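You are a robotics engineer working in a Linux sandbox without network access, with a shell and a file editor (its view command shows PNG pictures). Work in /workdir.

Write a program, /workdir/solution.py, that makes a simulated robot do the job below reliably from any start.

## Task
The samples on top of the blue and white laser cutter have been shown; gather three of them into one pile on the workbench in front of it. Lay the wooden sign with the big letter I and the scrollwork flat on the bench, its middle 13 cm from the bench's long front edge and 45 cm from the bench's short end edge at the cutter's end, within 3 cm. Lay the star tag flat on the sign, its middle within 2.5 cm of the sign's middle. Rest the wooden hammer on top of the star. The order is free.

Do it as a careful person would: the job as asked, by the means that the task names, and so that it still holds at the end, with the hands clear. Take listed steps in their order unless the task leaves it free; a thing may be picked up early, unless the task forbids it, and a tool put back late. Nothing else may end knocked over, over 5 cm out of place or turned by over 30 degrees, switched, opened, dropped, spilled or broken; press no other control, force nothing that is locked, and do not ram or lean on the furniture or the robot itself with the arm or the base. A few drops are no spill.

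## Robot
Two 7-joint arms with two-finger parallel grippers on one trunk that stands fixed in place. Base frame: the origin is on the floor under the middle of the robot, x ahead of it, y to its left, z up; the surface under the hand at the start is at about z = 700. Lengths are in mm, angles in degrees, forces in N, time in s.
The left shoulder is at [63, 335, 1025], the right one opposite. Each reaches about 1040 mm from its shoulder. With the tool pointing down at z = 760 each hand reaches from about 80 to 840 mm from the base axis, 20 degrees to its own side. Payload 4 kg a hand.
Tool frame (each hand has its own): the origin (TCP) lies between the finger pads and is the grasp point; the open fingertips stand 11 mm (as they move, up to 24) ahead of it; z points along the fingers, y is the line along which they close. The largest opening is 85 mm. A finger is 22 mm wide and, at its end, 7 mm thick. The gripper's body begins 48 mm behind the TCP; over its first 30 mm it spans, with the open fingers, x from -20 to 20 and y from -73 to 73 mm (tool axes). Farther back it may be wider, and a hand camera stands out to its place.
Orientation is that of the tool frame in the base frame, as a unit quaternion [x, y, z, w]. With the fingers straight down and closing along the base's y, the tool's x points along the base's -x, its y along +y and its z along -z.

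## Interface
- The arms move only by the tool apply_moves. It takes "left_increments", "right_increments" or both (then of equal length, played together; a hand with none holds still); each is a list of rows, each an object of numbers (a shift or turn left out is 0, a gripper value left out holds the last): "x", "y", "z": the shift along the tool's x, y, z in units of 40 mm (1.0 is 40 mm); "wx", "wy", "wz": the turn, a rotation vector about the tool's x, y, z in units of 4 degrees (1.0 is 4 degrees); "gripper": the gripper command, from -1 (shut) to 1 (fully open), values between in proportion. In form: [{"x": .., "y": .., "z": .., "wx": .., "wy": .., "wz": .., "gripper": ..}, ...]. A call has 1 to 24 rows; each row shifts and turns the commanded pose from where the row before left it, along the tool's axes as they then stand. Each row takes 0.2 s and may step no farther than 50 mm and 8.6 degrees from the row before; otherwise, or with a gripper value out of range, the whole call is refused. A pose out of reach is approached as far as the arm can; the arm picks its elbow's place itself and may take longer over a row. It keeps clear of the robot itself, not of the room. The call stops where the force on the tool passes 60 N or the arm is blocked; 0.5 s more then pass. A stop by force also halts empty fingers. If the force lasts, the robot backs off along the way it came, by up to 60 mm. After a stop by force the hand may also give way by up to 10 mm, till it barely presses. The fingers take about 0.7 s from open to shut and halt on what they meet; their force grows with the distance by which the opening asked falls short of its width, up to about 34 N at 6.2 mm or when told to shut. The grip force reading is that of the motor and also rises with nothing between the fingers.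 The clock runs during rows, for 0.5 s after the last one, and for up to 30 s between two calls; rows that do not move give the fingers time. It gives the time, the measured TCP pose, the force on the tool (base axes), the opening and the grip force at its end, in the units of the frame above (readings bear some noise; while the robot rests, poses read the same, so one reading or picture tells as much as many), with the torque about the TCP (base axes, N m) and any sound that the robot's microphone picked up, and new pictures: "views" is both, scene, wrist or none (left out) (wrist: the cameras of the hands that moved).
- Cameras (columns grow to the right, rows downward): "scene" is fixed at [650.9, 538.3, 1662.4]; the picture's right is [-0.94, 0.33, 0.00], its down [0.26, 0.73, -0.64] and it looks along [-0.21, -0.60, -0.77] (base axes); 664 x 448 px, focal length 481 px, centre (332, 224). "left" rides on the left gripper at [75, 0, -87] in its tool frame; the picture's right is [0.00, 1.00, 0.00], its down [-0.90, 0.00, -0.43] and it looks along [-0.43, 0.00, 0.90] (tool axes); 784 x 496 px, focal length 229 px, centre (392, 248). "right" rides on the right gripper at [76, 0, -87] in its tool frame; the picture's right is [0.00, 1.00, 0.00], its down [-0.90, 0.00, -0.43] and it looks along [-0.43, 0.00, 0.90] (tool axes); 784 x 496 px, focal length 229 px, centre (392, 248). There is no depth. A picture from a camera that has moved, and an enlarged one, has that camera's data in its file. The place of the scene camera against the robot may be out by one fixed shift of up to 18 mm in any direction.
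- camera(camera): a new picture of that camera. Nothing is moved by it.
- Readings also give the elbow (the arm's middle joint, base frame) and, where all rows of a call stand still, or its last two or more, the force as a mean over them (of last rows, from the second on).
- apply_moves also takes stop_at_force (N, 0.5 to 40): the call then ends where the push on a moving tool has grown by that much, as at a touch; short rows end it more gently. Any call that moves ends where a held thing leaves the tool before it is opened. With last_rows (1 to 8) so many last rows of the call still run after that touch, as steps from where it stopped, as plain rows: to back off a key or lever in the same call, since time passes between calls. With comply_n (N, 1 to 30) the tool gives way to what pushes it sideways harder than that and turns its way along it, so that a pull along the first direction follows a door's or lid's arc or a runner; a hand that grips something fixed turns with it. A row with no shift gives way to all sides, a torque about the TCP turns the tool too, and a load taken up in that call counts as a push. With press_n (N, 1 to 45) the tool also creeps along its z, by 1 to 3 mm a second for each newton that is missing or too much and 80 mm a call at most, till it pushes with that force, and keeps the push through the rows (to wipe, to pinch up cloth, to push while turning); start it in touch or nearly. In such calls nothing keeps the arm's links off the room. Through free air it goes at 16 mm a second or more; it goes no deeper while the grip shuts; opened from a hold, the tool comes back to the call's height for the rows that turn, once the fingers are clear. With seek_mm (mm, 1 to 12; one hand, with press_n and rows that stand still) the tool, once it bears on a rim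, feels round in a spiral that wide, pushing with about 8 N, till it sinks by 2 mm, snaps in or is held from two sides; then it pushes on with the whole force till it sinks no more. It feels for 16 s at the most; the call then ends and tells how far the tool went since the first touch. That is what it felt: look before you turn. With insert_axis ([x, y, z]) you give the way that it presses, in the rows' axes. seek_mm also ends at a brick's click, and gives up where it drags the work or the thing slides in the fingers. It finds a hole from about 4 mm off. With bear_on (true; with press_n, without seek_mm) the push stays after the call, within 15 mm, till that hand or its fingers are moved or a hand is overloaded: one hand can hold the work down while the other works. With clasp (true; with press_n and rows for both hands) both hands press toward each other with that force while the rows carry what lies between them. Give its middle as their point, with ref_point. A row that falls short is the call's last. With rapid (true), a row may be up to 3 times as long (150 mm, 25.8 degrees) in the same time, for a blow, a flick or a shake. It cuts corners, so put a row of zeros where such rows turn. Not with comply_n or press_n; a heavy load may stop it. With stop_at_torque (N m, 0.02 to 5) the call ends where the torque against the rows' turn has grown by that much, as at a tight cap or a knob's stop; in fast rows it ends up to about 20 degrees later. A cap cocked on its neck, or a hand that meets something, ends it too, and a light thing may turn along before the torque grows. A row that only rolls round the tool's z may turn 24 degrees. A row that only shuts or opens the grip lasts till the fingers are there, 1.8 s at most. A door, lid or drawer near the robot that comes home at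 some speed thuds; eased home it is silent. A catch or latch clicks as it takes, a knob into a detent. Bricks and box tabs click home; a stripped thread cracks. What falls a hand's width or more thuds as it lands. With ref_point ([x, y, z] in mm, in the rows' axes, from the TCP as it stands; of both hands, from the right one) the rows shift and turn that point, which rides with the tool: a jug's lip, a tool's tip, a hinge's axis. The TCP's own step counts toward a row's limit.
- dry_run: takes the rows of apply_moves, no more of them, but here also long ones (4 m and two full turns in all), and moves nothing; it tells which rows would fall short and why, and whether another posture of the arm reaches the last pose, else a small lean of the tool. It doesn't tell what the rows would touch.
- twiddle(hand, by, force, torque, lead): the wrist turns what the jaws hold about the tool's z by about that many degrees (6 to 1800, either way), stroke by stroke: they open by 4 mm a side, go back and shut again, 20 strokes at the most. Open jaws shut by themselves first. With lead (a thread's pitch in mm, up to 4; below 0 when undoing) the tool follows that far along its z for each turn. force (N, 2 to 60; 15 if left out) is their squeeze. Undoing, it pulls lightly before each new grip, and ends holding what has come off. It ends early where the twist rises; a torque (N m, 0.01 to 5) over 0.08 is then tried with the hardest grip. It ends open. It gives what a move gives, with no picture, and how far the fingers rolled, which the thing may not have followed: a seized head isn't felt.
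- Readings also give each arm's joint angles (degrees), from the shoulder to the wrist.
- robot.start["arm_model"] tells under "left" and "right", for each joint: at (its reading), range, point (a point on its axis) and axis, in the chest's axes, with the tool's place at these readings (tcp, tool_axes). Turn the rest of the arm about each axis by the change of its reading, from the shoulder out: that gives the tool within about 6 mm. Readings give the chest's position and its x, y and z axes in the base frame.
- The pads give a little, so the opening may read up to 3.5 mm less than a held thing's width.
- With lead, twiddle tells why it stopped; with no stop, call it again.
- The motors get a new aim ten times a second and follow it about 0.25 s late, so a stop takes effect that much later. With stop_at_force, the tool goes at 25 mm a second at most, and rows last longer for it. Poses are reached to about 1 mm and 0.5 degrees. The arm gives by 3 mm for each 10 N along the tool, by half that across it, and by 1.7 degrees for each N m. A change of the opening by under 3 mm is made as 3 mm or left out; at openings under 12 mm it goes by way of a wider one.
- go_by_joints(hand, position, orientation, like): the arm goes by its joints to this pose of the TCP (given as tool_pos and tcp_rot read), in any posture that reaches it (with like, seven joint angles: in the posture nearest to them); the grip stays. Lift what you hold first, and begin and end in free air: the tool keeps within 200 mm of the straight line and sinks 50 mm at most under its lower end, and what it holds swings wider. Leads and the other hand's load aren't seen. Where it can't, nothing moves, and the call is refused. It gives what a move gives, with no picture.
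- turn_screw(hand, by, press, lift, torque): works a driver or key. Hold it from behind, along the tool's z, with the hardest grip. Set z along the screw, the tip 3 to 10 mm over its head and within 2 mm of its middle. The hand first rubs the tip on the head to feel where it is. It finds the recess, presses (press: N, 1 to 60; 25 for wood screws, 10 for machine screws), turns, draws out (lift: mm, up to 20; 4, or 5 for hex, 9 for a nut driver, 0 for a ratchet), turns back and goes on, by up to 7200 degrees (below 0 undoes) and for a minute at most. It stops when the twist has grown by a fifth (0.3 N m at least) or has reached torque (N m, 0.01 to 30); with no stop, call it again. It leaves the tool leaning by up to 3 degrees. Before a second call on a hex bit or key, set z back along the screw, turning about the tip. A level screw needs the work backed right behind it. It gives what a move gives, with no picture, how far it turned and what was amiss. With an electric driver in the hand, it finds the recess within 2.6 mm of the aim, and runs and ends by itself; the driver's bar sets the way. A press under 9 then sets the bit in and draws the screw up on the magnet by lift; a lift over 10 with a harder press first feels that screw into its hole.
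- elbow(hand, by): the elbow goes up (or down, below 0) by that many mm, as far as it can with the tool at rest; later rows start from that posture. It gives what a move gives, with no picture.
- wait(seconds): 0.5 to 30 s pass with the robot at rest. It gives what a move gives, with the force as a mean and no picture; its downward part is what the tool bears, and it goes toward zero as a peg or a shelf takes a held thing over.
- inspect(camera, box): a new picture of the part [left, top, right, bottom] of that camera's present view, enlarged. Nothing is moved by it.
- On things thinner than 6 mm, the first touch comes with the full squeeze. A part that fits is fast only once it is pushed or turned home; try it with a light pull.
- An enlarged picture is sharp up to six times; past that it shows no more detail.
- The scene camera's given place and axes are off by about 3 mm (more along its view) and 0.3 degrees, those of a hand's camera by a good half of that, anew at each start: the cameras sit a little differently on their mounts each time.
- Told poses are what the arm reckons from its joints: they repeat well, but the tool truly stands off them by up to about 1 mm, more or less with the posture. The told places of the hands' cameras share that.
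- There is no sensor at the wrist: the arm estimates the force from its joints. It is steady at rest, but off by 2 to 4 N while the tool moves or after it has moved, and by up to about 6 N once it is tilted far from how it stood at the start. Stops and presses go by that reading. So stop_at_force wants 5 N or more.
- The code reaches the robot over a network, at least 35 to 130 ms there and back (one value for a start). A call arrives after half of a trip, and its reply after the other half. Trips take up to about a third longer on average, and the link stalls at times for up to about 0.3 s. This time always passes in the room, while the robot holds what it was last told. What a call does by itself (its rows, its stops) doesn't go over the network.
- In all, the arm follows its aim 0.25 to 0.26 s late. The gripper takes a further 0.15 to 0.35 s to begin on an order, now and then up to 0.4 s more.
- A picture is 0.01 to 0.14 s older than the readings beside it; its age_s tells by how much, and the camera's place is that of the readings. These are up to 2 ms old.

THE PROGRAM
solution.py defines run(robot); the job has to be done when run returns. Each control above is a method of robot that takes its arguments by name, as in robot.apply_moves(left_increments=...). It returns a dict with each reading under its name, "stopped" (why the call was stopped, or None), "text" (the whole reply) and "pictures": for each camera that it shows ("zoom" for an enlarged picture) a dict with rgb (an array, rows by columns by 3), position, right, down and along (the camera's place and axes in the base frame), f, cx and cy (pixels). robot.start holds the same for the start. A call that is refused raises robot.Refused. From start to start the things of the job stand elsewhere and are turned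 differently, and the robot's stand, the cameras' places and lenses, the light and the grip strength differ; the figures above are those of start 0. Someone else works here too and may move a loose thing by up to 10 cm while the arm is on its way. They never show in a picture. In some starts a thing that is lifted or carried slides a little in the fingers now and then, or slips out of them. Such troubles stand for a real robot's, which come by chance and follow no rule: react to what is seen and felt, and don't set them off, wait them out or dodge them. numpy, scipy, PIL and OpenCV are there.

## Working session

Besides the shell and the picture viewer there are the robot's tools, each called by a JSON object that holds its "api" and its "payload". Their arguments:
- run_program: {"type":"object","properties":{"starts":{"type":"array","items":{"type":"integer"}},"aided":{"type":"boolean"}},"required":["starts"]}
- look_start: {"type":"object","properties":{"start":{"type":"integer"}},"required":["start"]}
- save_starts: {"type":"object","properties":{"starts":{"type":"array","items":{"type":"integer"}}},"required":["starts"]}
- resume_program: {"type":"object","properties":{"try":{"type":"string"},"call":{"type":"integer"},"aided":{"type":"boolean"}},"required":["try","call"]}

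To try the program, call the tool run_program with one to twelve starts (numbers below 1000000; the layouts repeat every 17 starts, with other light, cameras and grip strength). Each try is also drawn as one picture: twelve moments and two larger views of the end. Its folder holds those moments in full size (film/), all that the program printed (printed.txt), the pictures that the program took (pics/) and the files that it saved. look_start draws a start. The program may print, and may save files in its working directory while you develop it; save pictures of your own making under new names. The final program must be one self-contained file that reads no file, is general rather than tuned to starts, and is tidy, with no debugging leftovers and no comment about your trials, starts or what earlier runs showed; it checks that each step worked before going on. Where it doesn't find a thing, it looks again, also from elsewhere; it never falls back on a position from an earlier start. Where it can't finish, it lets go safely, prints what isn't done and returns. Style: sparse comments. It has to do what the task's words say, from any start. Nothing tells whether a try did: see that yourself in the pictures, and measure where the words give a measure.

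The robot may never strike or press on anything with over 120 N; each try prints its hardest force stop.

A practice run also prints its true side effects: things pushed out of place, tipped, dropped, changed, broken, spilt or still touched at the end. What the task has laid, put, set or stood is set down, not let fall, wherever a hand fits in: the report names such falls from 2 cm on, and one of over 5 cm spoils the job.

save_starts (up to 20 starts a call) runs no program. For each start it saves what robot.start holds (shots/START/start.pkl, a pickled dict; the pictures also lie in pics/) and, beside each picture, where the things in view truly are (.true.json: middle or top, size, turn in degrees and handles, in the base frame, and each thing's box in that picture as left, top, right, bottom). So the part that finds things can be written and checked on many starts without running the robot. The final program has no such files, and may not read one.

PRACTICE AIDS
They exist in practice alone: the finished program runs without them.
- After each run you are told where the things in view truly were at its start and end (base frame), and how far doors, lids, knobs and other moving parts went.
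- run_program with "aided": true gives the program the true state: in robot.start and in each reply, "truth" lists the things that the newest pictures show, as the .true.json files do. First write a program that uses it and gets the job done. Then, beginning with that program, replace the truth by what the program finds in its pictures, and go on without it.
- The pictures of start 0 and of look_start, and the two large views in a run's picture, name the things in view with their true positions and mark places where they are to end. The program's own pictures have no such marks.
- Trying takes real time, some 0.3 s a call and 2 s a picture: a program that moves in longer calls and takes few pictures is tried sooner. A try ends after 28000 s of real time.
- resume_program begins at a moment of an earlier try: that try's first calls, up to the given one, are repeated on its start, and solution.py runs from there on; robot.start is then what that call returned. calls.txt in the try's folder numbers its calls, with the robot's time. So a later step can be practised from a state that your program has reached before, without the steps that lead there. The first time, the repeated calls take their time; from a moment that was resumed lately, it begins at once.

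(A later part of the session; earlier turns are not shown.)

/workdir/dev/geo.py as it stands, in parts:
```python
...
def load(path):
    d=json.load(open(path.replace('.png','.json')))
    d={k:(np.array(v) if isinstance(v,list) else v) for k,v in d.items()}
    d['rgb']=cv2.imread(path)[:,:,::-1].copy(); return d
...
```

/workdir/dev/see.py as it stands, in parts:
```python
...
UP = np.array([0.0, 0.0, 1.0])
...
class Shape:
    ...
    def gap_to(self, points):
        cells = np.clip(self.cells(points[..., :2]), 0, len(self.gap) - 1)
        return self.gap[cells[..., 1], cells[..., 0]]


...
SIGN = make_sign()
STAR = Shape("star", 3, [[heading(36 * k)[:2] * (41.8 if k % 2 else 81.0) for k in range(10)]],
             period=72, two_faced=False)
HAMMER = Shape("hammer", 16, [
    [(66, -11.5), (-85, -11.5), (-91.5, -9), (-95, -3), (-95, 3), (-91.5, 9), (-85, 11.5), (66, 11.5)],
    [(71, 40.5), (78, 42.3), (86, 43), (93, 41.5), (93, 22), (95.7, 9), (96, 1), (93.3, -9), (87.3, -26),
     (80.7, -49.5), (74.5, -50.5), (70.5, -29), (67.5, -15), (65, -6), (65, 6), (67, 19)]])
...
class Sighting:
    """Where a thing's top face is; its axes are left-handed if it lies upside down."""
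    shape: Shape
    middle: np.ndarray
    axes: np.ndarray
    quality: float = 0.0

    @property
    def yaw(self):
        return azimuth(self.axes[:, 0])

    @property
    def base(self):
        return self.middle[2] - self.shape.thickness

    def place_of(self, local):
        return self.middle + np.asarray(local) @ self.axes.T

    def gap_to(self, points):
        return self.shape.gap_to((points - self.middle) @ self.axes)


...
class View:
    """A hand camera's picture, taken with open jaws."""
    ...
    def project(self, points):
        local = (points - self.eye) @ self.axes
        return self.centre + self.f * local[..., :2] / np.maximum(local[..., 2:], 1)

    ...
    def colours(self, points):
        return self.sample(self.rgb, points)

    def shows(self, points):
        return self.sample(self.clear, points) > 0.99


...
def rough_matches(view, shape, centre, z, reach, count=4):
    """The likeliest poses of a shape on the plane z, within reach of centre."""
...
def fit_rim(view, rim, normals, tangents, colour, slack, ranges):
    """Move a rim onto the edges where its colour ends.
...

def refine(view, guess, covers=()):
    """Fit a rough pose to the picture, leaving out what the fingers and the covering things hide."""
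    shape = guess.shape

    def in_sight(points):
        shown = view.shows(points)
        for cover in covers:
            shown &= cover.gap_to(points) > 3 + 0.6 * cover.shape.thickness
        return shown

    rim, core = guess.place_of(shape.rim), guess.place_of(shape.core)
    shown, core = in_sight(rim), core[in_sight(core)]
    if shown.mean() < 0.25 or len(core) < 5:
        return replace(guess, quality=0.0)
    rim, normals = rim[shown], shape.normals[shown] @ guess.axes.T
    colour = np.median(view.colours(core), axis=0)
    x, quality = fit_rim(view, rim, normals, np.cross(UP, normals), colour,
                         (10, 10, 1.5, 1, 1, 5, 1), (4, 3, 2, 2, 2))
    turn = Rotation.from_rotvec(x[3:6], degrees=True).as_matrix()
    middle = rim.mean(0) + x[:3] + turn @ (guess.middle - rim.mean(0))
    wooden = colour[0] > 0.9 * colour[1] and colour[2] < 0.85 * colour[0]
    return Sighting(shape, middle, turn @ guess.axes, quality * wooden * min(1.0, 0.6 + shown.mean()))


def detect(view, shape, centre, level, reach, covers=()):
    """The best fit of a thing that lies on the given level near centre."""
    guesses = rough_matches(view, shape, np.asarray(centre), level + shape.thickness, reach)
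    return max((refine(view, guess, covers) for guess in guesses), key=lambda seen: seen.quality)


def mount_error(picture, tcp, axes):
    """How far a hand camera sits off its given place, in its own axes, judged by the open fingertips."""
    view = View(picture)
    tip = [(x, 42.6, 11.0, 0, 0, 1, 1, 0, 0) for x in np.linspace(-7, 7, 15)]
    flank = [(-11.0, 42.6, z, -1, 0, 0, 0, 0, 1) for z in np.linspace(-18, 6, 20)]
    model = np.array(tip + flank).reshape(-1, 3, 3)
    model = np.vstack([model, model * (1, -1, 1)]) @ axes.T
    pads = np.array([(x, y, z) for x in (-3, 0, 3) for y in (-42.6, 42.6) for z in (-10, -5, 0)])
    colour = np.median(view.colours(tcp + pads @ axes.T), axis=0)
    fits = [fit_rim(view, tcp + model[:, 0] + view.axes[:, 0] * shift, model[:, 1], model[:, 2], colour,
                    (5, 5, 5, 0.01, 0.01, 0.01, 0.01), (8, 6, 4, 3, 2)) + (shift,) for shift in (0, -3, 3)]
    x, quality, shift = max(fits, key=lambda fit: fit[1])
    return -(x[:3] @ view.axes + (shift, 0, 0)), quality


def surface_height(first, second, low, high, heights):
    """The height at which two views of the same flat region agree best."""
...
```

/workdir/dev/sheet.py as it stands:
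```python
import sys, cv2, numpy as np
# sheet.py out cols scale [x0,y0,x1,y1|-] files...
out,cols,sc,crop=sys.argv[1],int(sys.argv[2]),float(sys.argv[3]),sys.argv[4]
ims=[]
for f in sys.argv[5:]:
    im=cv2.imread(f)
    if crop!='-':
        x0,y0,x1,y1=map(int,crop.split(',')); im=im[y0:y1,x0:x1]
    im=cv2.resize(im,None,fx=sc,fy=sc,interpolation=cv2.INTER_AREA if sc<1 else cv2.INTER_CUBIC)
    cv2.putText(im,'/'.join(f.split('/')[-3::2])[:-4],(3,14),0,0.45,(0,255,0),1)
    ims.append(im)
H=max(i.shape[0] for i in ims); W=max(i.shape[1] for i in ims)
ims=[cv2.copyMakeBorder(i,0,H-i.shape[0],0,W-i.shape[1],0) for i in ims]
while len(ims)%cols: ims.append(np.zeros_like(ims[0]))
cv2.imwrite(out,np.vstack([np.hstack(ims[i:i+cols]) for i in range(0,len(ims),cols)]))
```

View /workdir/view/a.png

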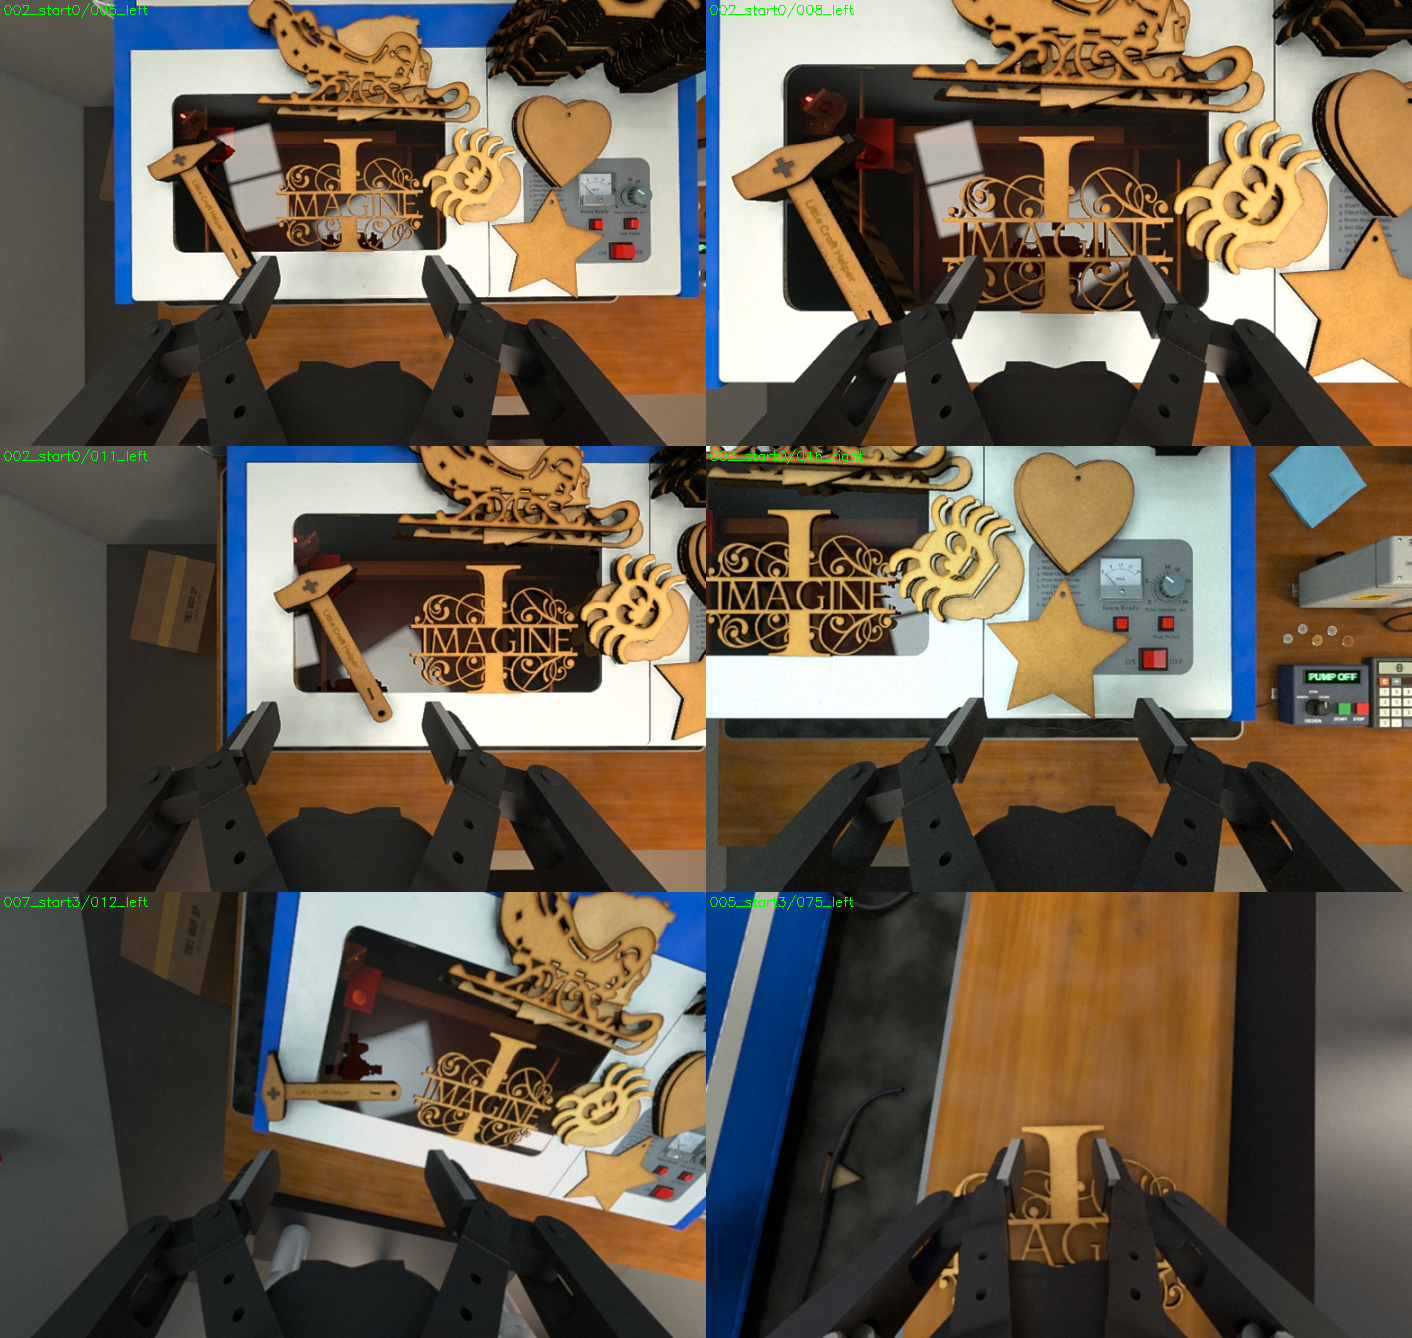

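```bash
cd /workdir; cat > dev/t2.py <<'E'
import sys,pickle,json,time; sys.path.insert(0,'dev')
from see import *
import geo
def cal(s,h):
    st=pickle.load(open(f'shots/{s}/start.pkl','rb'))
    R=Rotation.from_quat(st[h+'_tcp_rot']).as_matrix()
    return mount_error(st['pictures'][h],np.array(st[h+'_tool_pos']),R)[0]
def draw(im,view,seen,col=(0,255,0)):
    for p in view.project(seen.place_of(seen.shape.rim)):
        cv2.circle(im,(int(round(p[0]*2+0.5)),int(round(p[1]*2+0.5))),1,col,-1)
if __name__=='__main__':
  ims=[]
  for f,s in [('runs/002_start0/pics/005_left',0),('runs/002_start0/pics/008_left',0),('runs/002_start0/pics/011_left',0),('runs/002_start0/pics/016_right',0),('runs/007_start3/pics/012_left',3)]:
    pic=geo.load(f+'.png'); e=cal(s,f.split('_')[-1]); v=View(pic,e)
    T={t['name']:t for t in json.load(open(f'shots/{s}/pics/000_scene.true.json'))['things']}
    print(f,e.round(1))
    im=cv2.resize(pic['rgb'][:,:,::-1].copy(),None,fx=2,fy=2)
    for sh,n in ((SIGN,'monogram sign'),(STAR,'star tag'),(HAMMER,'wooden hammer')):
        t0=time.time()
        g=rough_matches(v,sh,np.array([750,50,0.]),950+sh.thickness,(200,400))
        t1=time.time()
        r=[refine(v,x) for x in g]
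        b=max(r,key=lambda x:x.quality)
        print('  ',sh.name,'%.1fs %.1fs'%(t1-t0,time.time()-t1),[(round(a.quality,2),round(c.quality,2)) for a,c in zip(g,r)],b.middle.round(1),round(b.yaw,1),round(np.linalg.det(b.axes)),'|',T[n]['centre'],T[n]['yaw'])
        draw(im,v,b)
    ims.append(cv2.resize(im,None,fx=.6,fy=.6,interpolation=cv2.INTER_AREA))
  ims.append(ims[0]*0)
  cv2.imwrite('view/a.png',np.vstack([np.hstack(ims[i:i+2]) for i in (0,2,4)]))
E
python3 dev/t2.py
```

```text
runs/002_start0/pics/005_left [ 0.3 -0.7  0. ]
   sign 0.6s 0.2s [(0.4, np.float64(0.73)), (0.3, np.float64(0.59)), (0.17, np.float64(0.3)), (0.13, np.float64(0.28))] [719.1  51.8 954. ] 0.3 1 | [719.0, 49.0, 951.0] -90.0
   star 0.1s 0.1s [(0.65, np.float64(0.8)), (0.28, np.float64(0.18)), (0.28, np.float64(0.71)), (0.26, np.float64(0.0))] [ 645.4 -218.1  952.9] 66.3 1 | [651.0, -224.0, 951.0] -90.0
   hammer 0.6s 0.0s [(0.7, np.float64(0.9)), (0.58, np.float64(0.0)), (0.57, np.float64(0.0)), (0.54, np.float64(0.68))] [697.  231.  965.9] 28.9 1 | [700.0, 221.0, 959.0] 29.0
runs/002_start0/pics/008_left [ 0.3 -0.7  0. ]
   sign 0.6s 0.2s [(0.3, np.float64(0.69)), (0.23, np.float64(0.56)), (0.13, np.float64(0.31)), (0.12, np.float64(0.13))] [719.   51.2 953.7] 0.1 1 | [719.0, 49.0, 951.0] -90.0
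   star 0.1s 0.0s [(0.4, np.float64(0.85)), (0.28, np.float64(0.18)), (0.26, np.float64(0.86)), (0.25, np.float64(0.16))] [ 645.2 -218.   952.8] -5.0 1 | [651.0, -224.0, 951.0] -90.0
   hammer 0.5s 0.0s [(0.61, np.float64(0.83)), (0.45, np.float64(0.63)), (0.43, np.float64(0.41)), (0.39, np.float64(0.93))] [669.1 214.  966.1] -150.8 1 | [700.0, 221.0, 959.0] 29.0
runs/002_start0/pics/011_left [ 0.3 -0.7  0. ]
   sign 0.7s 0.2s [(0.49, np.float64(0.82)), (0.39, np.float64(0.67)), (0.2, np.float64(0.33)), (0.15, np.float64(0.19))] [719.3  51.6 953.3] 0.1 1 | [719.0, 49.0, 951.0] -90.0
   star 0.1s 0.1s [(0.29, np.float64(0.88)), (0.24, np.float64(0.13)), (0.24, np.float64(0.83)), (0.23, np.float64(0.23))] [ 646.2 -216.9  953.6] 66.9 1 | [651.0, -224.0, 951.0] -90.0
   hammer 0.6s 0.0s [(0.68, np.float64(0.73)), (0.57, np.float64(0.0)), (0.57, np.float64(0.0)), (0.54, np.float64(0.62))] [696.8 230.1 966.2] 29.1 1 | [700.0, 221.0, 959.0] 29.0
runs/002_start0/pics/016_right [-0.5  2.3  3.2]
   sign 0.7s 0.2s [(0.5, np.float64(0.83)), (0.4, np.float64(0.68)), (0.21, np.float64(0.31)), (0.16, np.float64(0.27))] [719.4  46.7 953.3] 0.0 1 | [719.0, 49.0, 951.0] -90.0
   star 0.1s 0.1s [(0.64, np.float64(0.72)), (0.27, np.float64(0.6)), (0.23, np.float64(0.0)), (0.22, np.float64(0.24))] [ 644.2 -222.2  952.9] 66.1 1 | [651.0, -224.0, 951.0] -90.0
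   hammer 0.5s 0.0s [(0.49, np.float64(0.0)), (0.49, np.float64(0.0)), (0.48, np.float64(0.64)), (0.47, np.float64(0.62))] [820.9 -27.1 966.1] -92.2 1 | [700.0, 221.0, 959.0] 29.0
runs/007_start3/pics/012_left [ 0.7 -2.1  2.6]
   sign 0.8s 0.2s [(0.44, np.float64(0.81)), (0.34, np.float64(0.67)), (0.17, np.float64(0.18)), (0.14, np.float64(0.29))] [669.1  98.1 953.1] 0.2 1 | [669.0, 99.0, 951.0] -90.0
   star 0.1s 0.0s [(0.58, np.float64(0.73)), (0.27, np.float64(0.74)), (0.27, np.float64(0.27)), (0.27, np.float64(0.28))] [ 593.  -171.3  953.2] -3.6 1 | [601.0, -174.0, 951.0] -90.0
   hammer 0.6s 0.0s [(0.7, np.float64(0.9)), (0.56, np.float64(0.7)), (0.53, np.float64(0.0)), (0.5, np.float64(0.0))] [618.4 313.8 966.4] 104.8 1 | [626.0, 317.0, 959.0] 105.0
```

```bash
cd /workdir; python3 - <<'E'
import json,numpy as np
for s in range(17):
    T={t['name']:t for t in json.load(open(f'shots/{s}/pics/000_scene.true.json'))['things']}
    h=T['wooden hammer']; a=np.radians(h['yaw']); u=np.array([np.cos(a),np.sin(a),0]); v=np.array([-u[1],u[0],0])
    g=np.array(h['centre'])+10*v+25*u
    def wd(lean,d): 
        l=np.radians(lean); return np.linalg.norm(g-310*(np.sin(l)*d-np.cos(l)*np.array([0,0,1]))-[63,335,1025])
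    print(s,'sign',T['monogram sign']['centre'][:2],'star',T['star tag']['centre'][:2],'ham',h['centre'][:2],h['yaw'],'goal',(np.array(T['bench front']['top'])+[0,720,0])[:2],[round(min(wd(l,u),wd(l,-u))) for l in (0,10,20,30,40)])
E
python3 dev/sheet.py view/a.png 6 0.8 0,130,330,448 shots/{0,1,2,3,4,5,6,7,8,9,10,11,12,13,14,15,16}/pics/000_scene.png
```

```text
0 sign [719.0, 49.0] star [651.0, -224.0] ham [700.0, 221.0] 29.0 goal [360. 100.] [704, 663, 622, 581, 544]
1 sign [769.0, 49.0] star [701.0, -224.0] ham [775.0, 279.0] -15.0 goal [410. 100.] [780, 728, 676, 623, 573]
2 sign [669.0, -1.0] star [601.0, -274.0] ham [640.0, 188.0] 11.0 goal [310.  50.] [661, 614, 565, 517, 471]
3 sign [669.0, 99.0] star [601.0, -174.0] ham [626.0, 317.0] 105.0 goal [310. 150.] [599, 587, 576, 567, 560]
4 sign [719.0, 49.0] star [651.0, -224.0] ham [657.0, 253.0] 39.0 goal [360. 100.] [657, 621, 585, 550, 517]
5 sign [719.0, 49.0] star [651.0, -224.0] ham [740.0, 255.0] -103.0 goal [360. 100.] [731, 728, 726, 725, 724]
6 sign [719.0, 99.0] star [651.0, -174.0] ham [706.0, 308.0] -46.0 goal [360. 150.] [712, 674, 636, 600, 566]
7 sign [719.0, 49.0] star [651.0, -224.0] ham [676.0, 260.0] 91.0 goal [360. 100.] [652, 647, 644, 642, 641]
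8 sign [719.0, 49.0] star [651.0, -224.0] ham [708.0, 252.0] 56.0 goal [360. 100.] [697, 673, 649, 627, 608]
9 sign [769.0, 49.0] star [701.0, -224.0] ham [726.0, 198.0] 164.0 goal [410. 100.] [696, 644, 590, 536, 484]
10 sign [719.0, 99.0] star [651.0, -174.0] ham [789.0, 339.0] 20.0 goal [360. 150.] [785, 736, 685, 634, 586]
11 sign [669.0, 99.0] star [601.0, -174.0] ham [656.0, 321.0] -130.0 goal [310. 150.] [635, 605, 576, 549, 524]
12 sign [656.0, 87.0] star [601.0, -224.0] ham [752.0, 285.0] -13.0 goal [310. 100.] [757, 706, 653, 600, 549]
13 sign [719.0, 99.0] star [651.0, -174.0] ham [672.0, 301.0] -44.0 goal [360. 150.] [681, 642, 602, 564, 528]
14 sign [769.0, -1.0] star [701.0, -274.0] ham [740.0, 185.0] -159.0 goal [410.  50.] [721, 679, 636, 595, 556]
15 sign [722.0, 126.0] star [701.0, -174.0] ham [858.0, 319.0] 162.0 goal [410. 150.] [806, 756, 704, 654, 605]
16 sign [719.0, 49.0] star [651.0, -224.0] ham [652.0, 224.0] 165.0 goal [360. 100.] [623, 572, 519, 465, 412]
```

View /workdir/view/a.png

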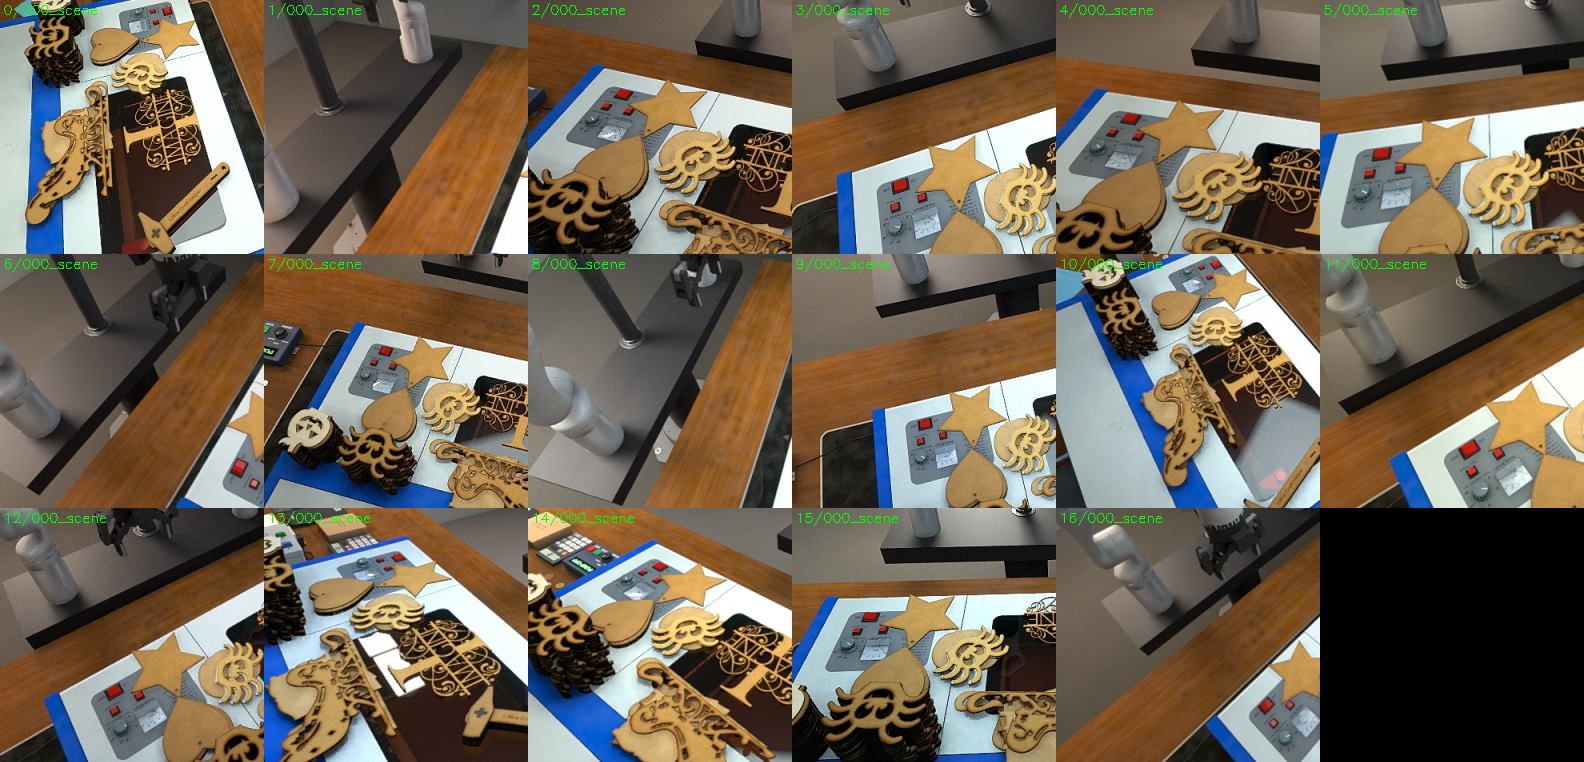

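```bash
cd /workdir; python3 - <<'E'
import re
s=open('dev/see.py').read()
s=s.replace('''    axes: np.ndarray
    quality: float = 0.0

    @property
    def yaw''','''    axes: np.ndarray
    quality: float = 0.0
    shown: float = 0.0
    view: "View" = None

    @property
    def yaw''')
a=s.index('def refine('); b=s.index('def mount_error(')
s=s[:a]+'''def refine(view, guess, covers=()):
    """Fit a rough pose to the picture, leaving out what the fingers and the covering things hide."""
    shape = guess.shape

    def uncovered(points):
        free = np.ones(len(points), bool)
        for cover in covers:
            free &= cover.gap_to(points) > 3 + 0.6 * cover.shape.thickness
        return free

    rim, core = guess.place_of(shape.rim), guess.place_of(shape.core)
    free = uncovered(rim)
    shown, core = free & view.shows(rim), core[uncovered(core) & view.shows(core)]
    if shown.mean() < 0.2 or len(core) < 5:
        return replace(guess, quality=0.0)
    rim, normals, pivot = rim[shown], shape.normals[shown] @ guess.axes.T, rim[shown].mean(0)
    colour = np.median(view.colours(core), axis=0)
    x, on_edge = fit_rim(view, rim, normals, np.cross(UP, normals), colour,
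                         (10, 10, 1.5, 1, 1, 5, 1), (4, 3, 2, 2, 2))
    turn = Rotation.from_rotvec(x[3:6], degrees=True).as_matrix()
    middle, core = (pivot + x[:3] + (points - pivot) @ turn.T for points in (guess.middle, core))
    solid = like(view.colours(core), colour).mean()
    wooden = colour[0] > 0.9 * colour[1] and colour[2] < 0.85 * colour[0]
    return Sighting(shape, middle, turn @ guess.axes, on_edge * solid ** 2 * wooden,
                    shown.sum() / free.sum(), view)


def like(colours, colour):
    return np.linalg.norm(colours - colour, axis=-1) < 0.25 * np.linalg.norm(colour)


def detect(view, shape, centre, level, reach, covers=()):
    """The best fit of a thing that lies on the given level near centre."""
    guesses = rough_matches(view, shape, np.asarray(centre), level + shape.thickness, reach)
    return max((refine(view, guess, covers) for guess in guesses), key=lambda seen: seen.quality * seen.shown)


'''+s[b:]
open('dev/see.py','w').write(s)
t=open('dev/t2.py').read()
t=t.replace("b=max(r,key=lambda x:x.quality)","b=max(r,key=lambda x:x.quality*x.shown)").replace("[(round(a.quality,2),round(c.quality,2)) for a,c in zip(g,r)]","' '.join('%.2f/%.2f/%.2f'%(a.quality,c.quality,c.shown) for a,c in zip(g,r))")
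open('dev/t2.py','w').write(t)
E
python3 dev/t2.py
python3 - <<'E'
import pickle,sys,numpy as np
sys.path.insert(0,'/workdir/dev')
for s in range(17):
    st=pickle.load(open(f'/workdir/shots/{s}/start.pkl','rb'))
    print(s,st['left_tool_pos'],st['left_tcp_rot'],st['right_tool_pos'],st['right_tcp_rot'],st['left_gripper_width'])
print(st.keys())
from t2 import *
import os; os.chdir('/workdir')
v=[View(geo.load('runs/002_start0/pics/%s.png'%n),cal(0,'left')) for n in ('005_left','011_left')]
t0=time.time();print(surface_height(v[0],v[1],(600,-100),(850,350),np.arange(880,1021,5)),time.time()-t0)
E
```

```text
runs/002_start0/pics/005_left [ 0.3 -0.7  0. ]
   sign 0.7s 0.2s 0.40/0.73/1.00 0.30/0.34/1.00 0.17/0.30/1.00 0.13/0.15/1.00 [719.1  51.8 954. ] 0.3 1 | [719.0, 49.0, 951.0] -90.0
   star 0.1s 0.0s 0.65/0.80/1.00 0.28/0.00/1.00 0.28/0.70/1.00 0.26/0.00/1.00 [ 645.4 -218.1  952.9] 66.3 1 | [651.0, -224.0, 951.0] -90.0
   hammer 0.5s 0.0s 0.70/0.75/0.90 0.58/0.00/1.00 0.57/0.00/1.00 0.54/0.54/0.90 [697.  231.  965.9] 28.9 1 | [700.0, 221.0, 959.0] 29.0
runs/002_start0/pics/008_left [ 0.3 -0.7  0. ]
   sign 0.6s 0.2s 0.30/0.26/0.79 0.23/0.12/0.80 0.13/0.11/0.79 0.12/0.04/0.96 [719.   51.2 953.7] 0.1 1 | [719.0, 49.0, 951.0] -90.0
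   star 0.1s 0.0s 0.40/0.84/0.61 0.28/0.08/1.00 0.26/0.86/0.61 0.25/0.05/1.00 [ 645.2 -218.   952.8] -5.0 1 | [651.0, -224.0, 951.0] -90.0
   hammer 0.5s 0.0s 0.61/0.71/0.82 0.45/0.50/0.82 0.43/0.02/1.00 0.39/0.90/0.47 [697.5 229.9 966. ] 29.0 1 | [700.0, 221.0, 959.0] 29.0
runs/002_start0/pics/011_left [ 0.3 -0.7  0. ]
   sign 0.8s 0.2s 0.49/0.82/1.00 0.39/0.39/1.00 0.20/0.33/0.99 0.15/0.00/1.00 [719.3  51.6 953.3] 0.1 1 | [719.0, 49.0, 951.0] -90.0
   star 0.0s 0.0s 0.29/0.68/0.42 0.24/0.06/0.97 0.24/0.70/0.42 0.23/0.00/1.00 [ 646.4 -217.1  953.6] -4.8 1 | [651.0, -224.0, 951.0] -90.0
   hammer 0.5s 0.0s 0.68/0.61/1.00 0.57/0.00/0.84 0.57/0.00/0.87 0.54/0.50/1.00 [696.8 230.1 966.2] 29.1 1 | [700.0, 221.0, 959.0] 29.0
runs/002_start0/pics/016_right [-0.5  2.3  3.2]
   sign 0.6s 0.2s 0.50/0.83/1.00 0.40/0.40/1.00 0.21/0.30/1.00 0.16/0.15/1.00 [719.4  46.7 953.3] 0.0 1 | [719.0, 49.0, 951.0] -90.0
   star 0.1s 0.0s 0.64/0.71/1.00 0.27/0.59/1.00 0.23/0.00/0.88 0.22/0.00/1.00 [ 644.2 -222.2  952.9] 66.1 1 | [651.0, -224.0, 951.0] -90.0
   hammer 0.5s 0.0s 0.49/0.00/1.00 0.49/0.00/0.82 0.48/0.01/0.93 0.47/0.01/0.92 [821.2 -29.  965.9] -92.5 -1 | [700.0, 221.0, 959.0] 29.0
runs/007_start3/pics/012_left [ 0.7 -2.1  2.6]
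   sign 0.6s 0.2s 0.44/0.81/0.99 0.34/0.53/0.98 0.17/0.00/0.99 0.14/0.00/0.99 [669.1  98.1 953.1] 0.2 1 | [669.0, 99.0, 951.0] -90.0
   star 0.1s 0.0s 0.58/0.72/1.00 0.27/0.73/1.00 0.27/0.06/1.00 0.27/0.01/0.79 [ 593.  -171.3  953.2] -3.6 1 | [601.0, -174.0, 951.0] -90.0
   hammer 0.5s 0.0s 0.70/0.71/1.00 0.56/0.50/1.00 0.53/0.00/1.00 0.50/0.00/0.66 [618.4 313.8 966.4] 104.8 1 | [626.0, 317.0, 959.0] 105.0
0 [342.8, 153.7, 1213.7] [0.0, 1.0, 0.0, -0.001] [364.0, -95.9, 1183.6] [0.0, 1.0, 0.0, 0.0] 85.1
1 [322.1, 193.4, 1198.0] [0.0, 1.0, 0.0, -0.002] [346.5, -146.0, 1193.1] [0.0, 1.0, 0.0, 0.0] 85.1
2 [359.4, 111.4, 1171.9] [0.0, 1.0, 0.0, 0.0] [343.2, -153.8, 1199.1] [0.0, 1.0, 0.0, 0.0] 85.2
3 [326.8, 185.5, 1184.9] [0.0, 1.0, 0.0, 0.0] [358.0, -117.3, 1178.0] [0.001, 1.0, 0.0, 0.001] 85.2
4 [337.2, 166.7, 1201.0] [0.0, 1.0, 0.0, 0.0] [344.6, -150.4, 1198.3] [0.0, 1.0, 0.0, 0.0] 85.2
5 [350.0, 137.5, 1163.8] [0.0, 1.0, 0.0, -0.001] [354.1, -125.7, 1211.8] [0.001, 1.0, 0.0, 0.0] 85.3
6 [404.2, 219.3, 1162.7] [0.0, 1.0, 0.0, 0.001] [447.7, -105.2, 1124.2] [0.0, 1.0, 0.001, 0.0] 85.3
7 [424.5, 176.9, 1155.5] [0.0, 1.0, 0.0, 0.0] [439.9, -133.7, 1124.2] [0.0, 1.0, 0.0, 0.0] 85.1
8 [389.0, 245.1, 1155.3] [0.001, 1.0, 0.0, 0.001] [362.2, -102.5, 1204.9] [-0.001, 1.0, 0.0, 0.001] 85.1
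9 [342.9, 155.3, 1170.8] [0.001, 1.0, 0.0, 0.0] [349.3, -142.1, 1192.4] [0.001, 1.0, 0.0, 0.001] 85.2
10 [380.1, 259.1, 1202.1] [-0.001, 1.0, 0.0, 0.0] [452.1, -82.4, 1123.8] [0.0, 1.0, 0.0, 0.0] 85.3
11 [385.5, 250.5, 1124.0] [0.0, 1.0, 0.0, 0.0] [368.0, -81.7, 1212.2] [0.0, 1.0, 0.001, 0.002] 85.2
12 [329.9, 180.7, 1193.2] [0.002, 1.0, 0.001, 0.001] [435.9, -146.3, 1124.1] [0.0, 1.0, 0.0, 0.0] 85.1
13 [380.7, 258.0, 1173.7] [0.0, 1.0, 0.0, 0.0] [355.8, -121.3, 1188.9] [0.0, 1.0, 0.0, 0.0] 85.1
14 [353.7, 126.5, 1175.4] [0.0, 1.0, 0.0, 0.0] [430.4, -161.0, 1146.3] [0.0, 1.0, 0.0, 0.0] 85.2
15 [391.3, 241.5, 1152.6] [0.001, 1.0, -0.001, 0.001] [372.6, -54.6, 1186.5] [0.001, 1.0, 0.0, 0.0] 85.2
16 [322.8, 193.2, 1214.2] [0.0, 1.0, 0.0, 0.0] [425.3, -174.7, 1124.1] [0.0, 1.0, 0.0, 0.0] 85.2
dict_keys(['stopped', 'text', 't', 'left_tool_pos', 'left_tcp_rot', 'left_wrist_force', 'left_moment', 'left_gripper_width', 'left_grasp_force', 'left_joint angles', 'left_elbow', 'right_tool_pos', 'right_tcp_rot', 'right_wrist_force', 'right_moment', 'right_gripper_width', 'right_grasp_force', 'right_joint angles', 'right_elbow', 'chest position', 'chest axes', 'pictures', 'arm_model'])
955.0 0.1538524627685547
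```

```bash
cd /workdir; python3 - <<'E'
s=open('dev/see.py').read()
s=s.replace('''def like(colours, colour):
    return np.linalg.norm(colours - colour, axis=-1) < 0.25 * np.linalg.norm(colour)
''','''def like(colours, colour):
    """Which colours are this one, in light or in shade."""
    light = colours @ colour / (colour @ colour + 1)
    tint = np.linalg.norm(colours - light[..., None] * colour, axis=-1)
    return (light > 0.4) & (tint < 0.13 * np.linalg.norm(colours, axis=-1))
''').replace("on_edge * solid ** 2 * wooden","on_edge * solid ** 3 * wooden")
open('dev/see.py','w').write(s)
E
python3 dev/t2.py
```

```text
runs/002_start0/pics/005_left [ 0.3 -0.7  0. ]
   sign 0.6s 0.2s 0.40/0.73/1.00 0.30/0.26/1.00 0.17/0.30/1.00 0.13/0.12/1.00 [719.1  51.8 954. ] 0.3 1 | [719.0, 49.0, 951.0] -90.0
   star 0.1s 0.0s 0.65/0.80/1.00 0.28/0.00/1.00 0.28/0.70/1.00 0.26/0.00/1.00 [ 645.4 -218.1  952.9] 66.3 1 | [651.0, -224.0, 951.0] -90.0
   hammer 0.5s 0.0s 0.70/0.80/0.90 0.58/0.00/1.00 0.57/0.00/1.00 0.54/0.58/0.90 [697.  231.  965.9] 28.9 1 | [700.0, 221.0, 959.0] 29.0
runs/002_start0/pics/008_left [ 0.3 -0.7  0. ]
   sign 0.6s 0.2s 0.30/0.69/0.79 0.23/0.03/0.80 0.13/0.31/0.79 0.12/0.10/0.96 [719.   51.2 953.7] 0.1 1 | [719.0, 49.0, 951.0] -90.0
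   star 0.1s 0.0s 0.40/0.84/0.61 0.28/0.05/1.00 0.26/0.86/0.61 0.25/0.05/1.00 [ 645.2 -218.   952.8] -5.0 1 | [651.0, -224.0, 951.0] -90.0
   hammer 0.5s 0.0s 0.61/0.73/0.82 0.45/0.54/0.82 0.43/0.05/1.00 0.39/0.93/0.47 [697.5 229.9 966. ] 29.0 1 | [700.0, 221.0, 959.0] 29.0
runs/002_start0/pics/011_left [ 0.3 -0.7  0. ]
   sign 0.5s 0.2s 0.49/0.82/1.00 0.39/0.29/1.00 0.20/0.32/0.99 0.15/0.02/1.00 [719.3  51.6 953.3] 0.1 1 | [719.0, 49.0, 951.0] -90.0
   star 0.1s 0.0s 0.29/0.61/0.42 0.24/0.03/0.97 0.24/0.66/0.42 0.23/0.01/1.00 [ 646.4 -217.1  953.6] -4.8 1 | [651.0, -224.0, 951.0] -90.0
   hammer 0.5s 0.0s 0.68/0.63/1.00 0.57/0.00/0.84 0.57/0.00/0.87 0.54/0.53/1.00 [696.8 230.1 966.2] 29.1 1 | [700.0, 221.0, 959.0] 29.0
runs/002_start0/pics/016_right [-0.5  2.3  3.2]
   sign 0.6s 0.2s 0.50/0.83/1.00 0.40/0.30/1.00 0.21/0.31/1.00 0.16/0.11/1.00 [719.4  46.7 953.3] 0.0 1 | [719.0, 49.0, 951.0] -90.0
   star 0.1s 0.0s 0.64/0.72/1.00 0.27/0.60/1.00 0.23/0.00/0.88 0.22/0.04/1.00 [ 644.2 -222.2  952.9] 66.1 1 | [651.0, -224.0, 951.0] -90.0
   hammer 0.5s 0.0s 0.49/0.00/1.00 0.49/0.00/0.82 0.48/0.09/0.93 0.47/0.11/0.92 [821.2 -29.  965.9] -92.5 -1 | [700.0, 221.0, 959.0] 29.0
runs/007_start3/pics/012_left [ 0.7 -2.1  2.6]
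   sign 0.6s 0.2s 0.44/0.81/0.99 0.34/0.45/0.98 0.17/0.03/0.99 0.14/0.01/0.99 [669.1  98.1 953.1] 0.2 1 | [669.0, 99.0, 951.0] -90.0
   star 0.1s 0.0s 0.58/0.73/1.00 0.27/0.73/1.00 0.27/0.16/1.00 0.27/0.07/0.79 [ 594.1 -171.8  952.9] 65.3 1 | [601.0, -174.0, 951.0] -90.0
   hammer 0.5s 0.0s 0.70/0.82/1.00 0.56/0.61/1.00 0.53/0.00/1.00 0.50/0.00/0.66 [618.4 313.8 966.4] 104.8 1 | [626.0, 317.0, 959.0] 105.0
```

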